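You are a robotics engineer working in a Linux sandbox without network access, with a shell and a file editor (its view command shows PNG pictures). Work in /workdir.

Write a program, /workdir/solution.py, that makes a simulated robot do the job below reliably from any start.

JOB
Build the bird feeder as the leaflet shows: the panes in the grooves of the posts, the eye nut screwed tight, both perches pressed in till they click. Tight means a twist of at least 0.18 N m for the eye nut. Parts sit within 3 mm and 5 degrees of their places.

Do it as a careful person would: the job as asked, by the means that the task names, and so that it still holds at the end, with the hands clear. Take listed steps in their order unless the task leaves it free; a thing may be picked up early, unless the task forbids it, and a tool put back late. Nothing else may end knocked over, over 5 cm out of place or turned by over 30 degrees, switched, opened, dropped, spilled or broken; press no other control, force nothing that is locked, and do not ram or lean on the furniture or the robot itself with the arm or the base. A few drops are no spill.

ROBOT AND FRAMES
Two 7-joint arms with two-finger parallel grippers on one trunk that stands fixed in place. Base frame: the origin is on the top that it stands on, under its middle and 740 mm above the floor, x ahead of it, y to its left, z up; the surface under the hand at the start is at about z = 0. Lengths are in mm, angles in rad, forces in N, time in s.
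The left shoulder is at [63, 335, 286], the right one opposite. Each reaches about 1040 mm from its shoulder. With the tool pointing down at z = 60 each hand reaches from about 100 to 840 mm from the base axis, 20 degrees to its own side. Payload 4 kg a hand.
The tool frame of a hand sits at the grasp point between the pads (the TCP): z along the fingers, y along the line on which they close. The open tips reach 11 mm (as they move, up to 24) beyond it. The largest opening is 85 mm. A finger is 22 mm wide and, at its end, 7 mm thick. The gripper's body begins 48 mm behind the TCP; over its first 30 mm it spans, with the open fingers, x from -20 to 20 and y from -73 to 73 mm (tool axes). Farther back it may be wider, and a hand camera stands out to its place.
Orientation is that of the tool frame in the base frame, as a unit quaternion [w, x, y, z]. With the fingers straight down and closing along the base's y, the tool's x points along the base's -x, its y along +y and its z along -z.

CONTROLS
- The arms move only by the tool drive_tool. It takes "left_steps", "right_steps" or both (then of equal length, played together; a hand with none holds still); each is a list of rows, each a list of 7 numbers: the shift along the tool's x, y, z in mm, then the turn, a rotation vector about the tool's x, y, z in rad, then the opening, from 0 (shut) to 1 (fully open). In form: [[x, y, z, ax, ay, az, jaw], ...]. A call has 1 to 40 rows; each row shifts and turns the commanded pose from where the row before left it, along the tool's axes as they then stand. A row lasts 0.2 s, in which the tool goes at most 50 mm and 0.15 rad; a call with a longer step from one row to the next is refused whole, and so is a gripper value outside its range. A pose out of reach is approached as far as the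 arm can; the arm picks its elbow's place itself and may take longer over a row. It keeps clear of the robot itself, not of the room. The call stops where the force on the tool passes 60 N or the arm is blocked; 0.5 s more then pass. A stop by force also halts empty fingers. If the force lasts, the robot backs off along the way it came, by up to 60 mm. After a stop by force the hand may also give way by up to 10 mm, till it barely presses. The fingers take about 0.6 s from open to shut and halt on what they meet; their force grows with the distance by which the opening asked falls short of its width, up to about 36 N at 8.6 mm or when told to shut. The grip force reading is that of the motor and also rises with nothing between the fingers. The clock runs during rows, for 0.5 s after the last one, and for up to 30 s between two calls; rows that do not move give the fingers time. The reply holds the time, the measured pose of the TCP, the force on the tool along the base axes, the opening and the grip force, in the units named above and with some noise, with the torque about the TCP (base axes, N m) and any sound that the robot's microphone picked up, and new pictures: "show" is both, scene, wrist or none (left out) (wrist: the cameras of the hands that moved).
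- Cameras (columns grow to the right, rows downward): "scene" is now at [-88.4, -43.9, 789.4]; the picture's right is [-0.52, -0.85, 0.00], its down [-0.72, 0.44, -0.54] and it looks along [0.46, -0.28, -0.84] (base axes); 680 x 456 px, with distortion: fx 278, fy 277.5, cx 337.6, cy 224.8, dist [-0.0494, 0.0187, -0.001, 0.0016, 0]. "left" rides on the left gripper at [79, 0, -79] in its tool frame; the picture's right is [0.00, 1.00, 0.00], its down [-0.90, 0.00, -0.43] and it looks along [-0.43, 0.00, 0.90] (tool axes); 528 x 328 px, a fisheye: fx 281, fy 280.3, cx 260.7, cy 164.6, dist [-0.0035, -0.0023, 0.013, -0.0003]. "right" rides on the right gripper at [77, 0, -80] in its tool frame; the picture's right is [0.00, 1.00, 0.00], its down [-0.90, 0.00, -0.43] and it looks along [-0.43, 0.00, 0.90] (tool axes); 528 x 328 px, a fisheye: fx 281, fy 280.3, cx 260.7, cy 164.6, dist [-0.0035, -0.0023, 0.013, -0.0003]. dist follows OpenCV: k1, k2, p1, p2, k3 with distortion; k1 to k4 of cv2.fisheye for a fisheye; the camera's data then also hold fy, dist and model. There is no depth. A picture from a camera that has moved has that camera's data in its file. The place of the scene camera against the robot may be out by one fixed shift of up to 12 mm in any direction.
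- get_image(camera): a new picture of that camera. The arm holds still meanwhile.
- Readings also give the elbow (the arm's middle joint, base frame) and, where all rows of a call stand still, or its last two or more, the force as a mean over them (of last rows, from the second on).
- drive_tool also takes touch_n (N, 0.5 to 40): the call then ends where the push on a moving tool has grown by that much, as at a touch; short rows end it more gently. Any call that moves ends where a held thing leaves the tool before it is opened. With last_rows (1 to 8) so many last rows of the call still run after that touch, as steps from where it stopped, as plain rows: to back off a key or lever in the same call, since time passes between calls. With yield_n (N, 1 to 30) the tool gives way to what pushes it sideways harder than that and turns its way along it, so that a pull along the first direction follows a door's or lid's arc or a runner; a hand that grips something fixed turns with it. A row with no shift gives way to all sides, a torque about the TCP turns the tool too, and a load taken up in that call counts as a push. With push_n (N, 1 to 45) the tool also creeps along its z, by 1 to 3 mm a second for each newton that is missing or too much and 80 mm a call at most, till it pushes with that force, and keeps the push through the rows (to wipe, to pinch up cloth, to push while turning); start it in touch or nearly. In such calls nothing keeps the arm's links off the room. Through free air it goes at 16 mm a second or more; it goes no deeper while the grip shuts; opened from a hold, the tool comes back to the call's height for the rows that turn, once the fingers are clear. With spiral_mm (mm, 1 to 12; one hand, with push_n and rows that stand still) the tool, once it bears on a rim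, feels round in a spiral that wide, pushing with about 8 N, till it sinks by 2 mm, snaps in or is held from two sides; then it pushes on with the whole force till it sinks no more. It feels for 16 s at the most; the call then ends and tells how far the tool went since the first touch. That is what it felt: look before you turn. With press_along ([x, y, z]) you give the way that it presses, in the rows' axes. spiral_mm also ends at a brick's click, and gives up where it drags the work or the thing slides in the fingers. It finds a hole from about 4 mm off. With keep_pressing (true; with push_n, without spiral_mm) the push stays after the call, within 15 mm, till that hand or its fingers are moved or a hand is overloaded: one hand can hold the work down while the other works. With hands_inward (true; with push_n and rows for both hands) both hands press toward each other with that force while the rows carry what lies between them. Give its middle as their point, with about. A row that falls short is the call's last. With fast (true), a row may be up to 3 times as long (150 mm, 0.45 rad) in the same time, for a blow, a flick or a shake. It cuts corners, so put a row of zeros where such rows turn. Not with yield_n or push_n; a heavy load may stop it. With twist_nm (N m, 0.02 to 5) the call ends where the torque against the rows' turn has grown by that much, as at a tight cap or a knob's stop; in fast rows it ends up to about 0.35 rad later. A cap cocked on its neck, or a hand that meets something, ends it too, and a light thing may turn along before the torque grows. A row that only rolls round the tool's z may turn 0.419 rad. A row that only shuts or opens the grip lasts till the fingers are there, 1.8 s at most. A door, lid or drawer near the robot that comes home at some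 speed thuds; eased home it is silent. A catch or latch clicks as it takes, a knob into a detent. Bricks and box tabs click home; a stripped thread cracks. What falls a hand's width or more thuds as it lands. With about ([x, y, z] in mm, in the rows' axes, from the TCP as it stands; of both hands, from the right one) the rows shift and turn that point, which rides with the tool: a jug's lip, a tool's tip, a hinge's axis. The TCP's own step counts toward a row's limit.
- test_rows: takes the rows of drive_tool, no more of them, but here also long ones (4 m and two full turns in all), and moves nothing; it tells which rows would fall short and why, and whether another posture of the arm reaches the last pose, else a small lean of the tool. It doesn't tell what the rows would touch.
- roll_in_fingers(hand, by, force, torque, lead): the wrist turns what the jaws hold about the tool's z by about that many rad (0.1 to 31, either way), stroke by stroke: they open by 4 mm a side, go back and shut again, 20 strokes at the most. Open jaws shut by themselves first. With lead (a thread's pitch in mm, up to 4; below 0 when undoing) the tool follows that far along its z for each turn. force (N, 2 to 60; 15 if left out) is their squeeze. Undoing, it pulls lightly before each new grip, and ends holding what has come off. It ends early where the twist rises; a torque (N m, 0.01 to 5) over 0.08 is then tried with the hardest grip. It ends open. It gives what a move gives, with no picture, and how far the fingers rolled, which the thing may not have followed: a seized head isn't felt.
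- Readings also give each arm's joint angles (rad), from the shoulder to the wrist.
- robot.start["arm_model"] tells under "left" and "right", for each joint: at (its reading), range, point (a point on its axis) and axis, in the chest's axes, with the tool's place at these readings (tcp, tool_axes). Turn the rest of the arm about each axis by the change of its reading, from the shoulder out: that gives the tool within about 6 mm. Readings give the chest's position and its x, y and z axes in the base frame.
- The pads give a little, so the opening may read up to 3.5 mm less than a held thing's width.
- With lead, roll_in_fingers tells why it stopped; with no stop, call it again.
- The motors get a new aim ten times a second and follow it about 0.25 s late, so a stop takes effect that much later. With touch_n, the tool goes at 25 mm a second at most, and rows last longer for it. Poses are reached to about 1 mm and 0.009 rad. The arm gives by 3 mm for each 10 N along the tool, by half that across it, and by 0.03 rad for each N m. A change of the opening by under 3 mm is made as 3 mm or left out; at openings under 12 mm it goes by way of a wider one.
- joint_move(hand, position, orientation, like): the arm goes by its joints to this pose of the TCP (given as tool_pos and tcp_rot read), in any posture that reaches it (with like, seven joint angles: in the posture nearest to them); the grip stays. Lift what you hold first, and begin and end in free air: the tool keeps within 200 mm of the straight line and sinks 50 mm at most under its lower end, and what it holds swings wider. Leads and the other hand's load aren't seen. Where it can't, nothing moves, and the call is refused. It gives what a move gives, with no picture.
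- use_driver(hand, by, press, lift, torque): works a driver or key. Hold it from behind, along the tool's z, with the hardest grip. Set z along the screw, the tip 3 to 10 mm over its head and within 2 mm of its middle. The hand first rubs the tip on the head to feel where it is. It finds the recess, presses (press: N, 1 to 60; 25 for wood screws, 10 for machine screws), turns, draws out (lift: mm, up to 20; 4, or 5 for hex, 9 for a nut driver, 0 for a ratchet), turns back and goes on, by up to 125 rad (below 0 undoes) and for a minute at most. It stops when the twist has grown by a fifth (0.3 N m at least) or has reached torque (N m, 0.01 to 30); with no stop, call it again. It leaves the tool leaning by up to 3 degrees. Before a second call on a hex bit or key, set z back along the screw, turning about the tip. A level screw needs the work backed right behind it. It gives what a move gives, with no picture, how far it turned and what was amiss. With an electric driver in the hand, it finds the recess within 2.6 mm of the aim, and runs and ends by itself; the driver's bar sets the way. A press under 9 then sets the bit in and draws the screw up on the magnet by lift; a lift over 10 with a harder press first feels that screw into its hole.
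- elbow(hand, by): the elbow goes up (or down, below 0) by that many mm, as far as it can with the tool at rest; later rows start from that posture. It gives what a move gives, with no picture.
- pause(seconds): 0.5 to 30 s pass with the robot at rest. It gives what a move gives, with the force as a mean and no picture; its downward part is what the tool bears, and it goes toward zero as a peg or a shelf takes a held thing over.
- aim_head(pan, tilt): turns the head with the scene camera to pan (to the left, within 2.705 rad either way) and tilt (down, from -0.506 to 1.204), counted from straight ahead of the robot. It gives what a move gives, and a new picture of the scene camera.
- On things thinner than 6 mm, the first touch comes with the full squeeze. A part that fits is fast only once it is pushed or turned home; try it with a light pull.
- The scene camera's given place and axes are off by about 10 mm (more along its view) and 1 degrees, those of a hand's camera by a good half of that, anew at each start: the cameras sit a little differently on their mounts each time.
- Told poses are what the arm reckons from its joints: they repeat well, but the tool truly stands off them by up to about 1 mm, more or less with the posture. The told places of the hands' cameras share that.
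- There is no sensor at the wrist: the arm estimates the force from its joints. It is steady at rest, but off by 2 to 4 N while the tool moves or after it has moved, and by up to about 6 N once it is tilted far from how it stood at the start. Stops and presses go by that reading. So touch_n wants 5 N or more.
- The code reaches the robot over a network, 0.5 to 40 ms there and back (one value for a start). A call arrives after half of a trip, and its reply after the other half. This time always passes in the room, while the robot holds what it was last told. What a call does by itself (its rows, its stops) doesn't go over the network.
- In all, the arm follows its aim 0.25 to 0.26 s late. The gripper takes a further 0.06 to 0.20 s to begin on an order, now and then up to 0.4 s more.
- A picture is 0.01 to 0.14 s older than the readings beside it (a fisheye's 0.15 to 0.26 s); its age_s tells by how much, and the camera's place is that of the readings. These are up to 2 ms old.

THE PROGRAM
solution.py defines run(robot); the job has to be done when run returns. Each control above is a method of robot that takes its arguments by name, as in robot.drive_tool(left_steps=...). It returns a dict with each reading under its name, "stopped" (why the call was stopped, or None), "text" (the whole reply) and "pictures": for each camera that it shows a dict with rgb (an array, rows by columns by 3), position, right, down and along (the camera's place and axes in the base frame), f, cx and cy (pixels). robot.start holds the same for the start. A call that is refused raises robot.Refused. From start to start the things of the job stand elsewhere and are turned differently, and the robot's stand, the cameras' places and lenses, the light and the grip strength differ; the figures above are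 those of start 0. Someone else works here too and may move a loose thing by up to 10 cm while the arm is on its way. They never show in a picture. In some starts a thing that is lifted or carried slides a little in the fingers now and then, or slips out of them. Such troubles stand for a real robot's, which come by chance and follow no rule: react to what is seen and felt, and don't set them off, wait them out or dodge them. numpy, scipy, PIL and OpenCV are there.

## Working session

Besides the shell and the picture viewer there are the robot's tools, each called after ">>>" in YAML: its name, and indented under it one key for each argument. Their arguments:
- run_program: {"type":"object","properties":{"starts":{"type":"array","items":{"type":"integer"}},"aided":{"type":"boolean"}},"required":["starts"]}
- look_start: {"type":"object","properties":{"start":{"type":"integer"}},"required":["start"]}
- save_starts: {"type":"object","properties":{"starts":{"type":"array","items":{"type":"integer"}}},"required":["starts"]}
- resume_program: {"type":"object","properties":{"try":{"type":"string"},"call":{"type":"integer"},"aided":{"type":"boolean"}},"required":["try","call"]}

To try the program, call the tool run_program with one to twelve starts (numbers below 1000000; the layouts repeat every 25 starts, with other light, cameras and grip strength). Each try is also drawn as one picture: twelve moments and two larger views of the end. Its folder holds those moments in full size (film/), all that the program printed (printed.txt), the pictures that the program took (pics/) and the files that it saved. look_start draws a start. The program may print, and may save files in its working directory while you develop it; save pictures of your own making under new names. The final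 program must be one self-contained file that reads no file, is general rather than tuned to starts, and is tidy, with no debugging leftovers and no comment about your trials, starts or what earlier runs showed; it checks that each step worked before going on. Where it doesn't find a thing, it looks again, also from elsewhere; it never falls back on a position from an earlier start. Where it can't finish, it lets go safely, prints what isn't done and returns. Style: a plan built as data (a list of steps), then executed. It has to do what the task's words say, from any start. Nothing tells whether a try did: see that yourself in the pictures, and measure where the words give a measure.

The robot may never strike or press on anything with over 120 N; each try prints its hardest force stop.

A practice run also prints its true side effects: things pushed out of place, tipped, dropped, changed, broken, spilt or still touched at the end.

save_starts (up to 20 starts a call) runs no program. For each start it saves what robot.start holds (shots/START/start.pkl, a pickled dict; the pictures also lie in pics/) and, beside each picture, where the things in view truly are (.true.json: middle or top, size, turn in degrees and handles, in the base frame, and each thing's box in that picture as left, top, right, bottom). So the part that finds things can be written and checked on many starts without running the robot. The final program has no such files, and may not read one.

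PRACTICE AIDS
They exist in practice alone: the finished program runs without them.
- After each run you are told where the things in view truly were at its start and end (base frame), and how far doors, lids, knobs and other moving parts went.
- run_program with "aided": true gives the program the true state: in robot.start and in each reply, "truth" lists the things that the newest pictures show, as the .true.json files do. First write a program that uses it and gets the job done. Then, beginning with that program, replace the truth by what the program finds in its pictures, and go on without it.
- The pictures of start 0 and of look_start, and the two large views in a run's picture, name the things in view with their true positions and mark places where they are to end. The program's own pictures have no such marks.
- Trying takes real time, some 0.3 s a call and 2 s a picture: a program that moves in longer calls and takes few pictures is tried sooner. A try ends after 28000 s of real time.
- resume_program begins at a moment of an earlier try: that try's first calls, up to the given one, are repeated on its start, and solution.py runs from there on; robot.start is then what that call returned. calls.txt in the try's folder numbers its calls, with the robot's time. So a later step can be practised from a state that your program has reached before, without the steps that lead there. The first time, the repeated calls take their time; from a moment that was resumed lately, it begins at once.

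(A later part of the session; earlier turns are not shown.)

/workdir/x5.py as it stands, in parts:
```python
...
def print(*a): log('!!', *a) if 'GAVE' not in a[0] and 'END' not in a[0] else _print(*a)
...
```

View /workdir/m_top.png

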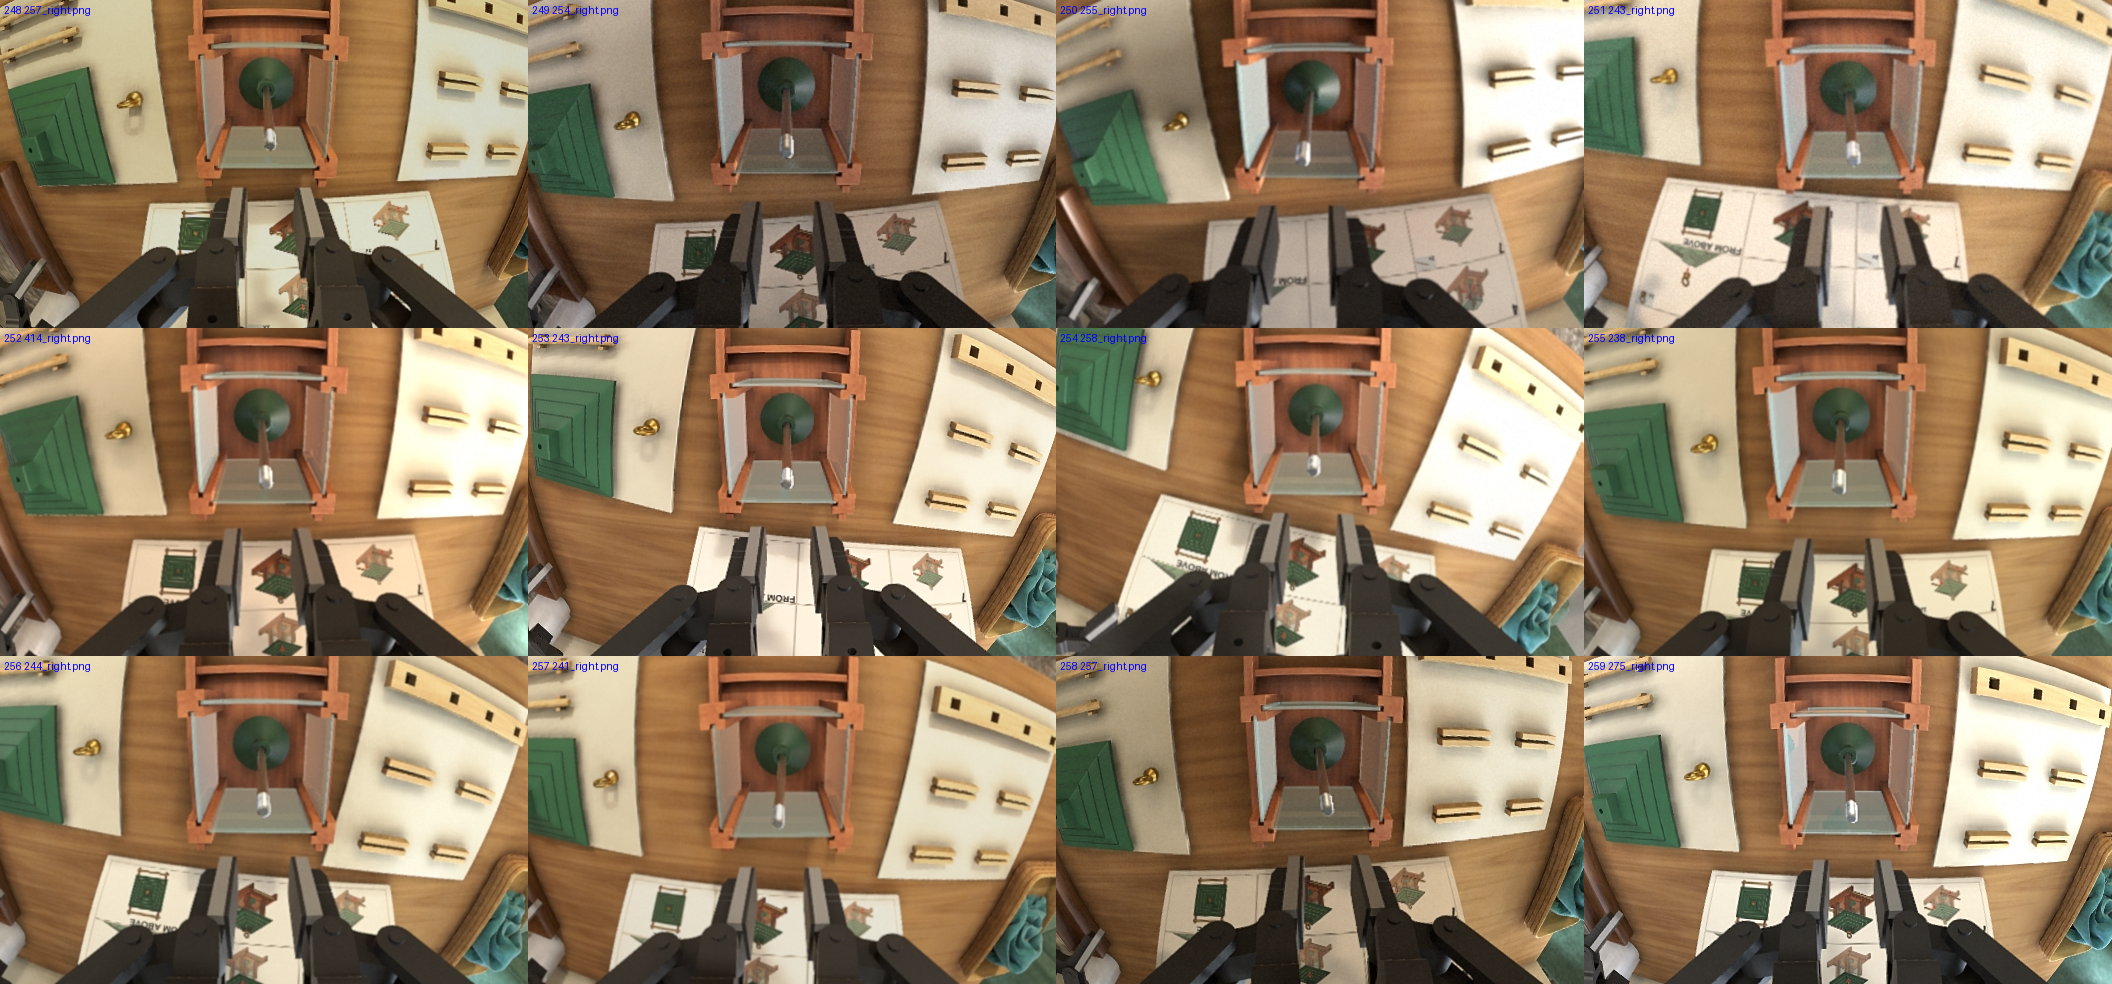

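View /workdir/m251.png

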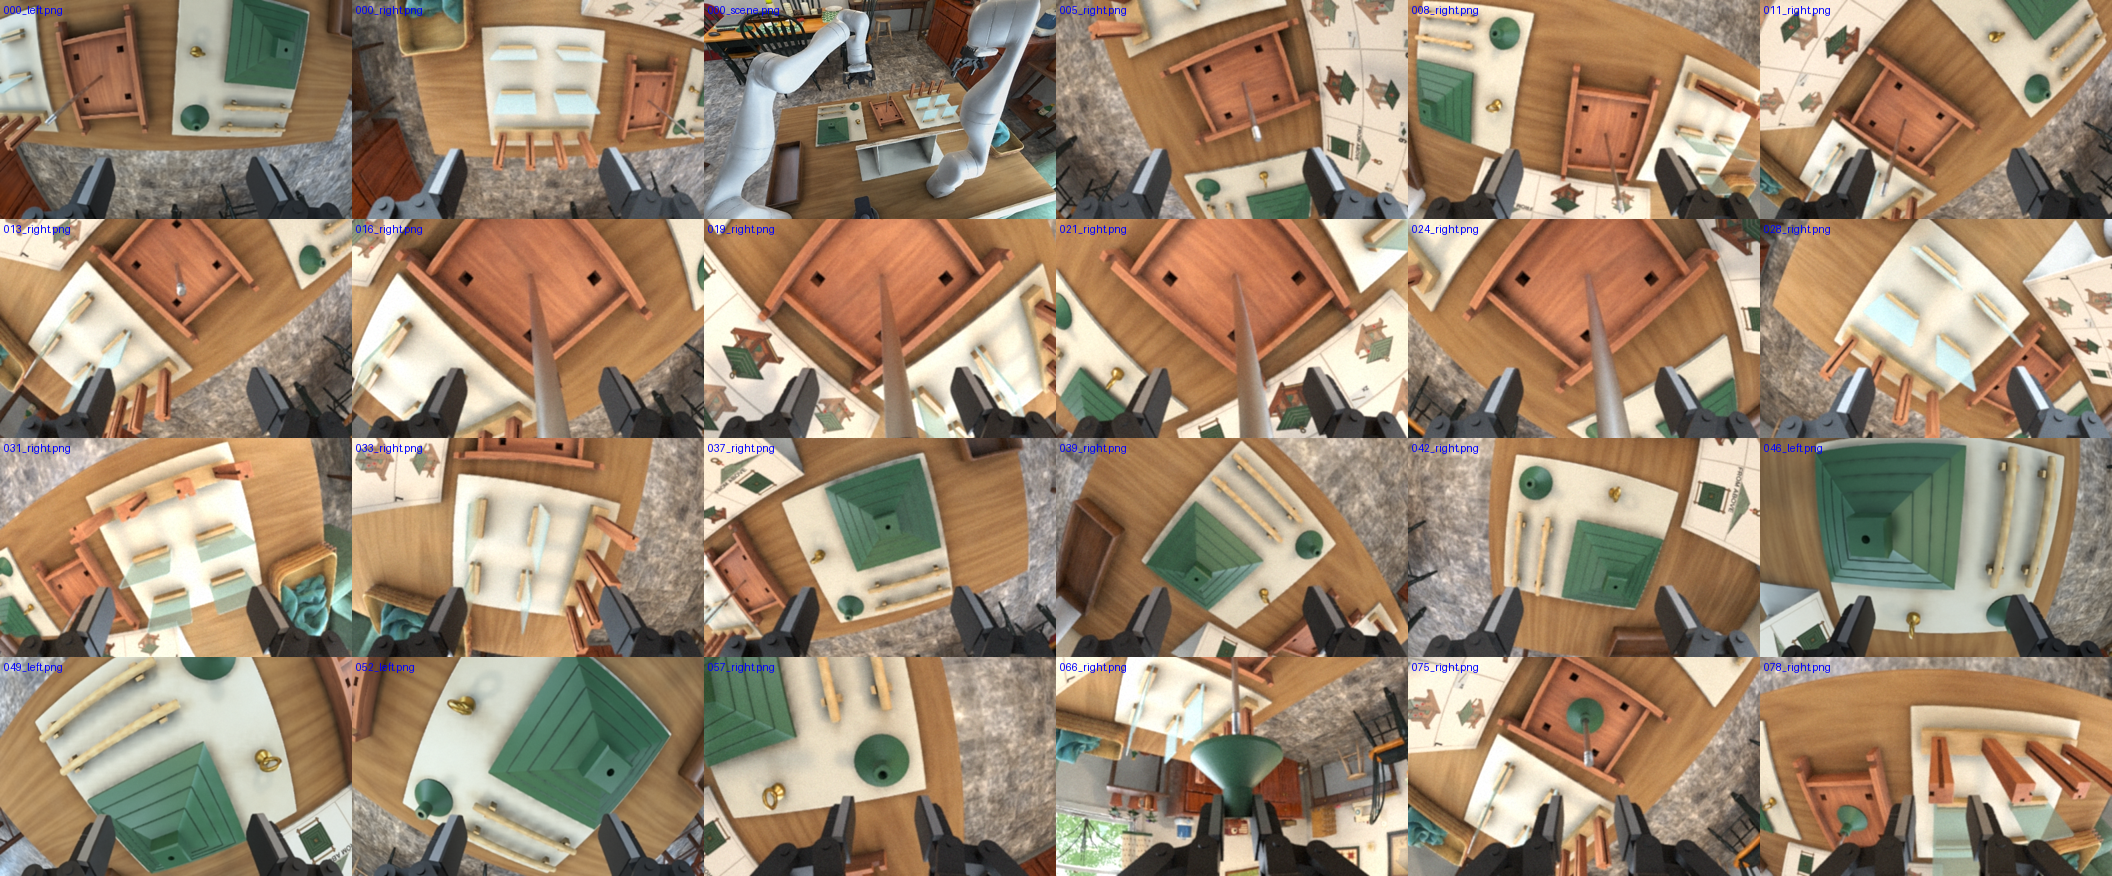

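View /workdir/runs/067_start251/film.png

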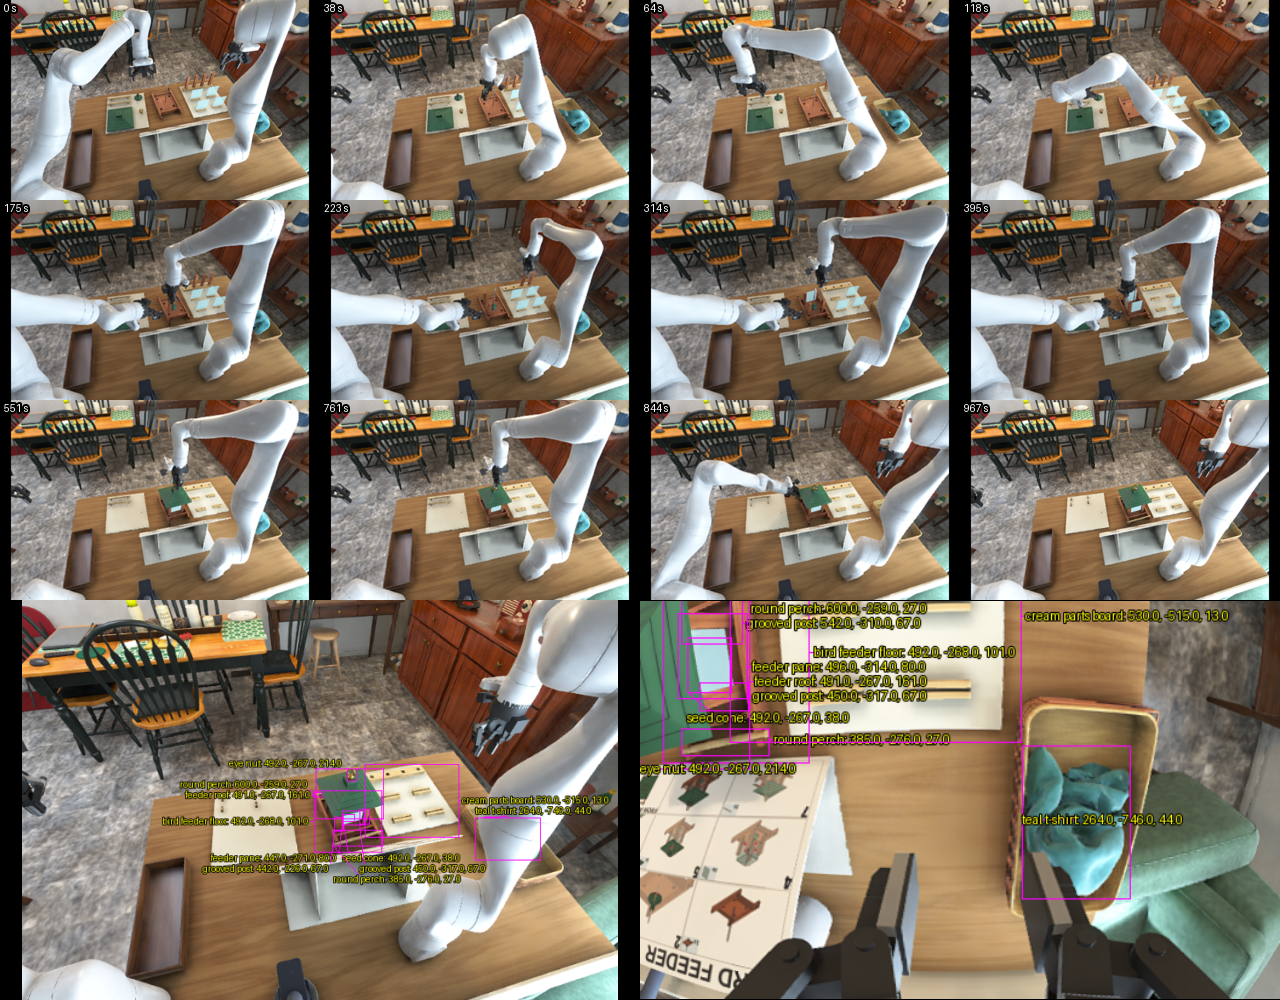

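```bash
cd /workdir && python - <<'E'
import glob
from PIL import Image, ImageDraw
P=[p for p in sorted(glob.glob('runs/067_start252/pics/*.png')) if 74<int(p.split('/')[-1][:3])<330 and 'scene' not in p]
print(len(P))
P=P[::max(1,len(P)//36+1)][:36]
im=Image.new('RGB',(352*6,219*((len(P)+5)//6)))
for n,p in enumerate(P):
    a=Image.open(p).convert('RGB').resize((352,219)); ImageDraw.Draw(a).text((4,4),p.split('/')[-1],fill=(0,0,255)); im.paste(a,(n%6*352,n//6*219))
im.save('m252.png')
E
grep -n "^def carry_out" -A32 solution.py; grep -n "^PLAN" -A22 solution.py
```

```text
62
2520:def carry_out(bench, title, action, *arguments):
2521-    patience = PATIENCE
2522-    while patience > 0:
2523-        try:
2524-            action(bench, *arguments)
2525-            return True
2526-        except Trouble as trouble:
2527-            print(f"{title}: {trouble}")
2528-            patience, bench.shaken = patience - trouble.weight, True
2529-            if isinstance(trouble, Dropped) and bench.load:
2530-                bench.things()
2531-                bench.load.lost, bench.load, bench.arm.opening = True, None, bench.grip.opening
2532-    return False
2533-
2534-
2535-def run(robot):
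2536-    bench = Bench(robot)
2537-    undone = list(PLAN)
2538-    while undone and carry_out(bench, *undone[0]):
2539-        undone.pop(0)
2540-    carry_out(bench, "set down what the hand holds", empty_hand)
2541-    carry_out(bench, "take the hands away", withdraw)
2542-    print("Not done: " + "; ".join(title for title, *_ in undone) if undone else "The bird feeder is built.")
2500:PLAN = [
2501-    ("move the left hand aside", Bench.park),
2502-    ("find the floor", calibrate),
2503-    ("find the other parts", find_parts),
2504-    ("learn where the left hand's camera sits", calibrate_left),
2505-    ("bring the floor within easy reach", draw_in),
2506-    ("set the seed cone over the rod", install, CONES, 1),
2507-    *((f"set post {count} in its socket", install, POSTS, count) for count in (1, 2, 3, 4)),
2508-    *((f"slide pane {count} into its grooves", install, PANES, count) for count in (1, 2, 3, 4)),
2509-    ("set the roof on", install, ROOFS, 1),
2510-    ("start the eye nut on the rod", install, NUTS, 1),
2511-    ("screw the eye nut tight", tighten),
2512-    ("lay perch 1 in its notches", install, PERCHES, 1),
2513-    ("press perch 1 in", click_in, 1),
2514-    ("lay perch 2 in its notches", install, PERCHES, 2),
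2515-    ("press perch 2 in", click_in, 2),
2516-]
2517-PATIENCE = 14       # with the troubles of one step
2518-
2519-
2520-def carry_out(bench, title, action, *arguments):
2521-    patience = PATIENCE
2522-    while patience > 0:
```

View /workdir/m252.png

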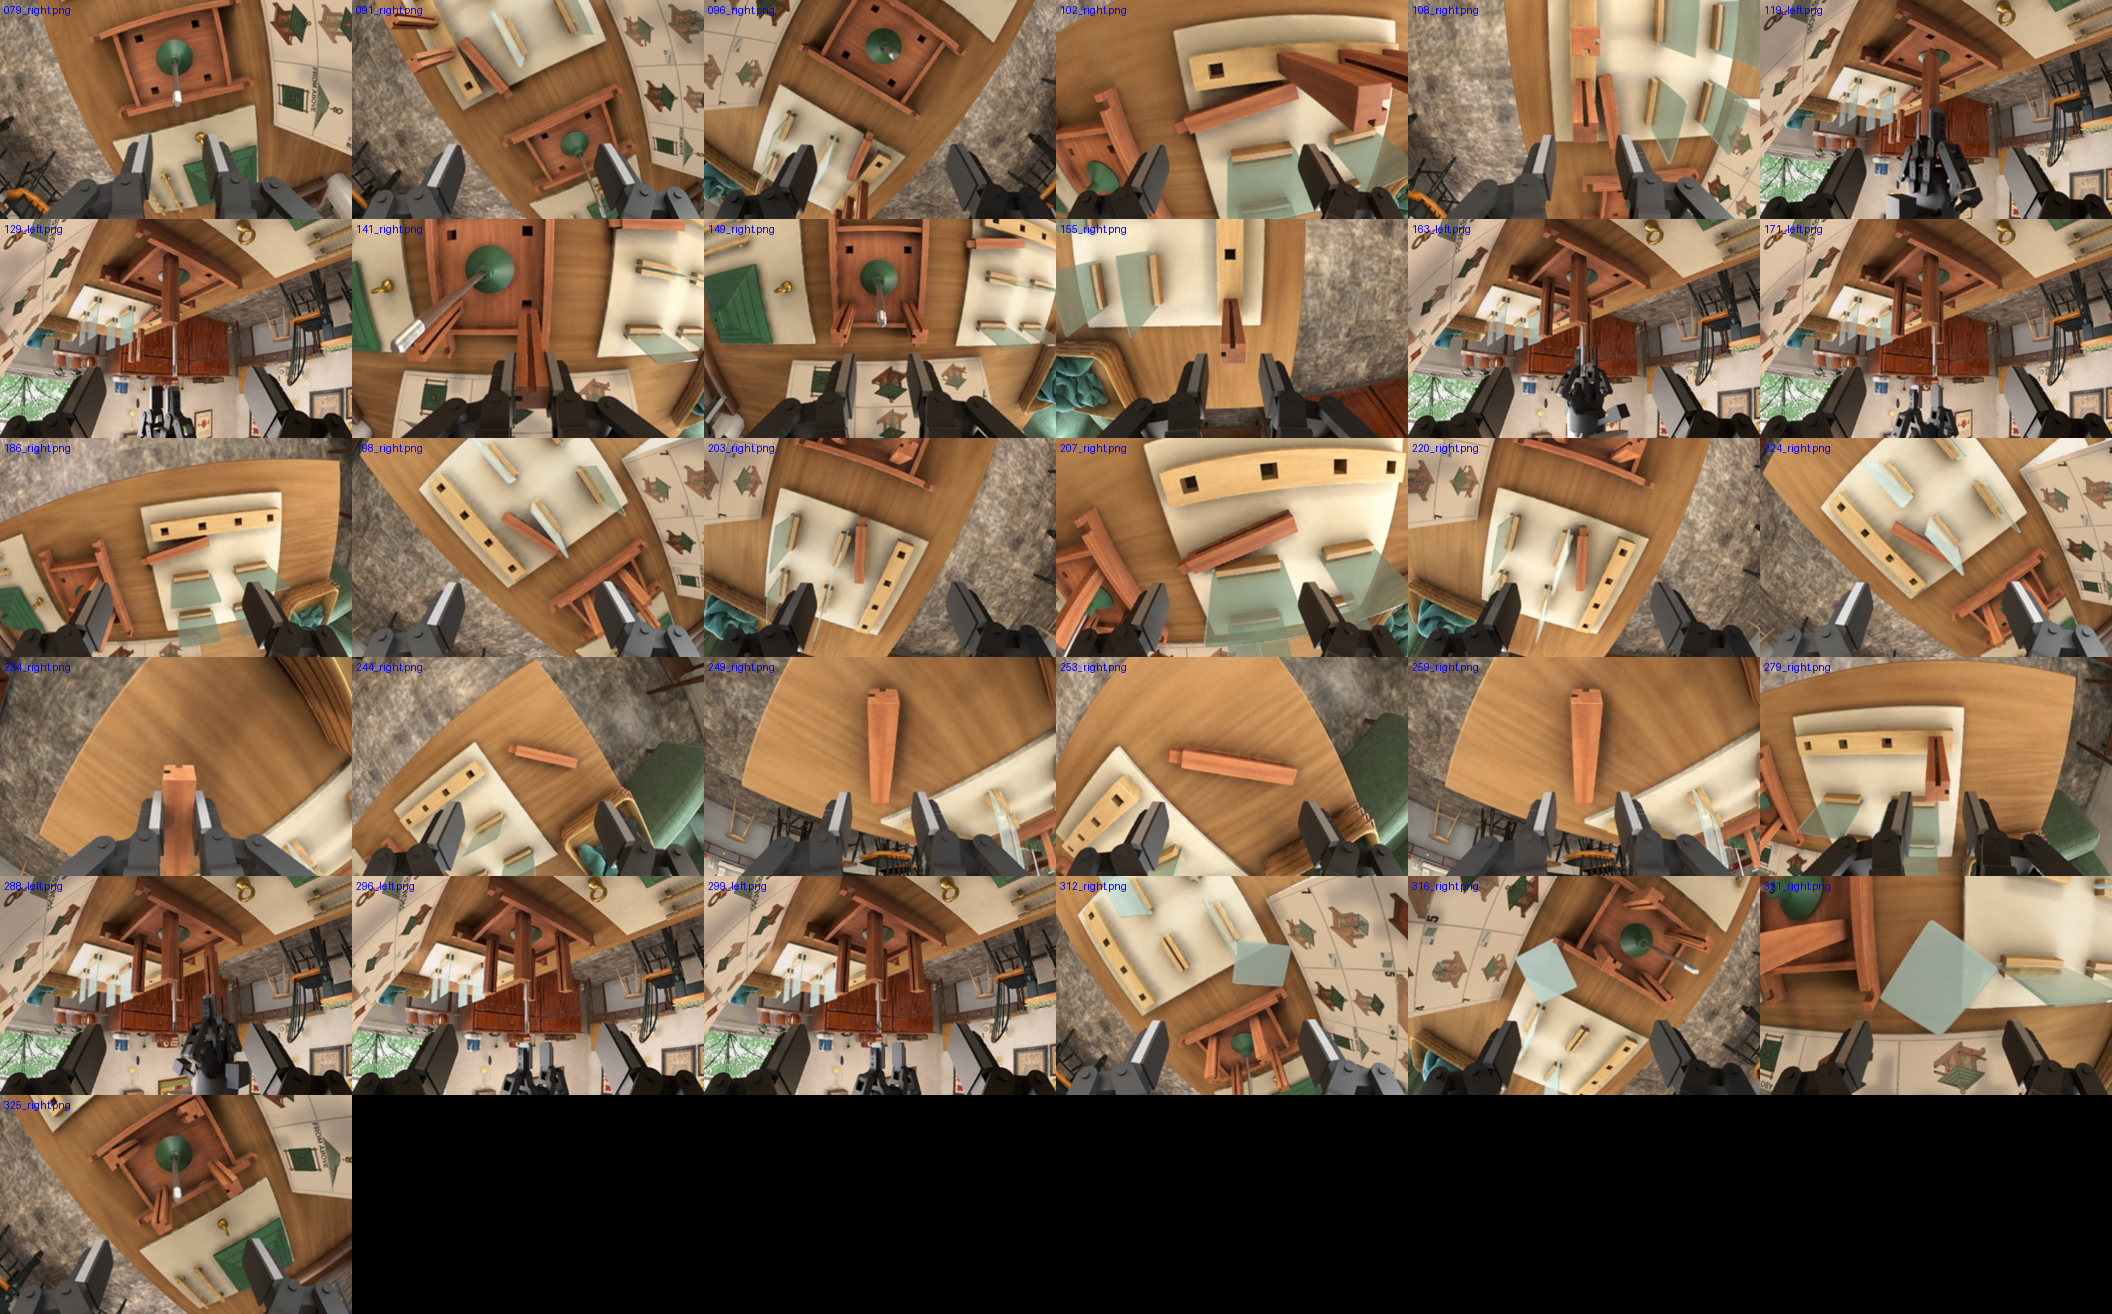

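```bash
cd /workdir; cmp solution.py old/final_ctx16b.py && echo same; grep -n "^import\|^from" solution.py; grep -n -i "open(\|pickle\|truth\|\.save\|imwrite\|sleep\|start [0-9]\|run [0-9]\|earlier run\|TODO\|debug" solution.py; grep -c "print(" solution.py; grep -n "print(" solution.py; sed -n 1,22p solution.py
```

```text
same
5:import itertools
6:from copy import copy
7:from dataclasses import dataclass, replace
9:import cv2
10:import numpy as np
11:from scipy.spatial import ConvexHull, cKDTree
12:from scipy.spatial.transform import Rotation
3
2434:    print(f"The eye nut took a twist of {twist_taken:.2f} N m.")
2527:            print(f"{title}: {trouble}")
2542:    print("Not done: " + "; ".join(title for title, *_ in undone) if undone else "The bird feeder is built.")
"""Builds the bird feeder of the leaflet, guided by the hand cameras and by touch.

Lengths are in mm. A pose is a 4 x 4 matrix; angles given to helpers are in degrees.
"""
import itertools
from copy import copy
from dataclasses import dataclass, replace

import cv2
import numpy as np
from scipy.spatial import ConvexHull, cKDTree
from scipy.spatial.transform import Rotation


# ---------------------------------------------------------------- poses

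def shift(x=0.0, y=0.0, z=0.0):
    pose = np.eye(4)
    pose[:3, 3] = x, y, z
    return pose
```

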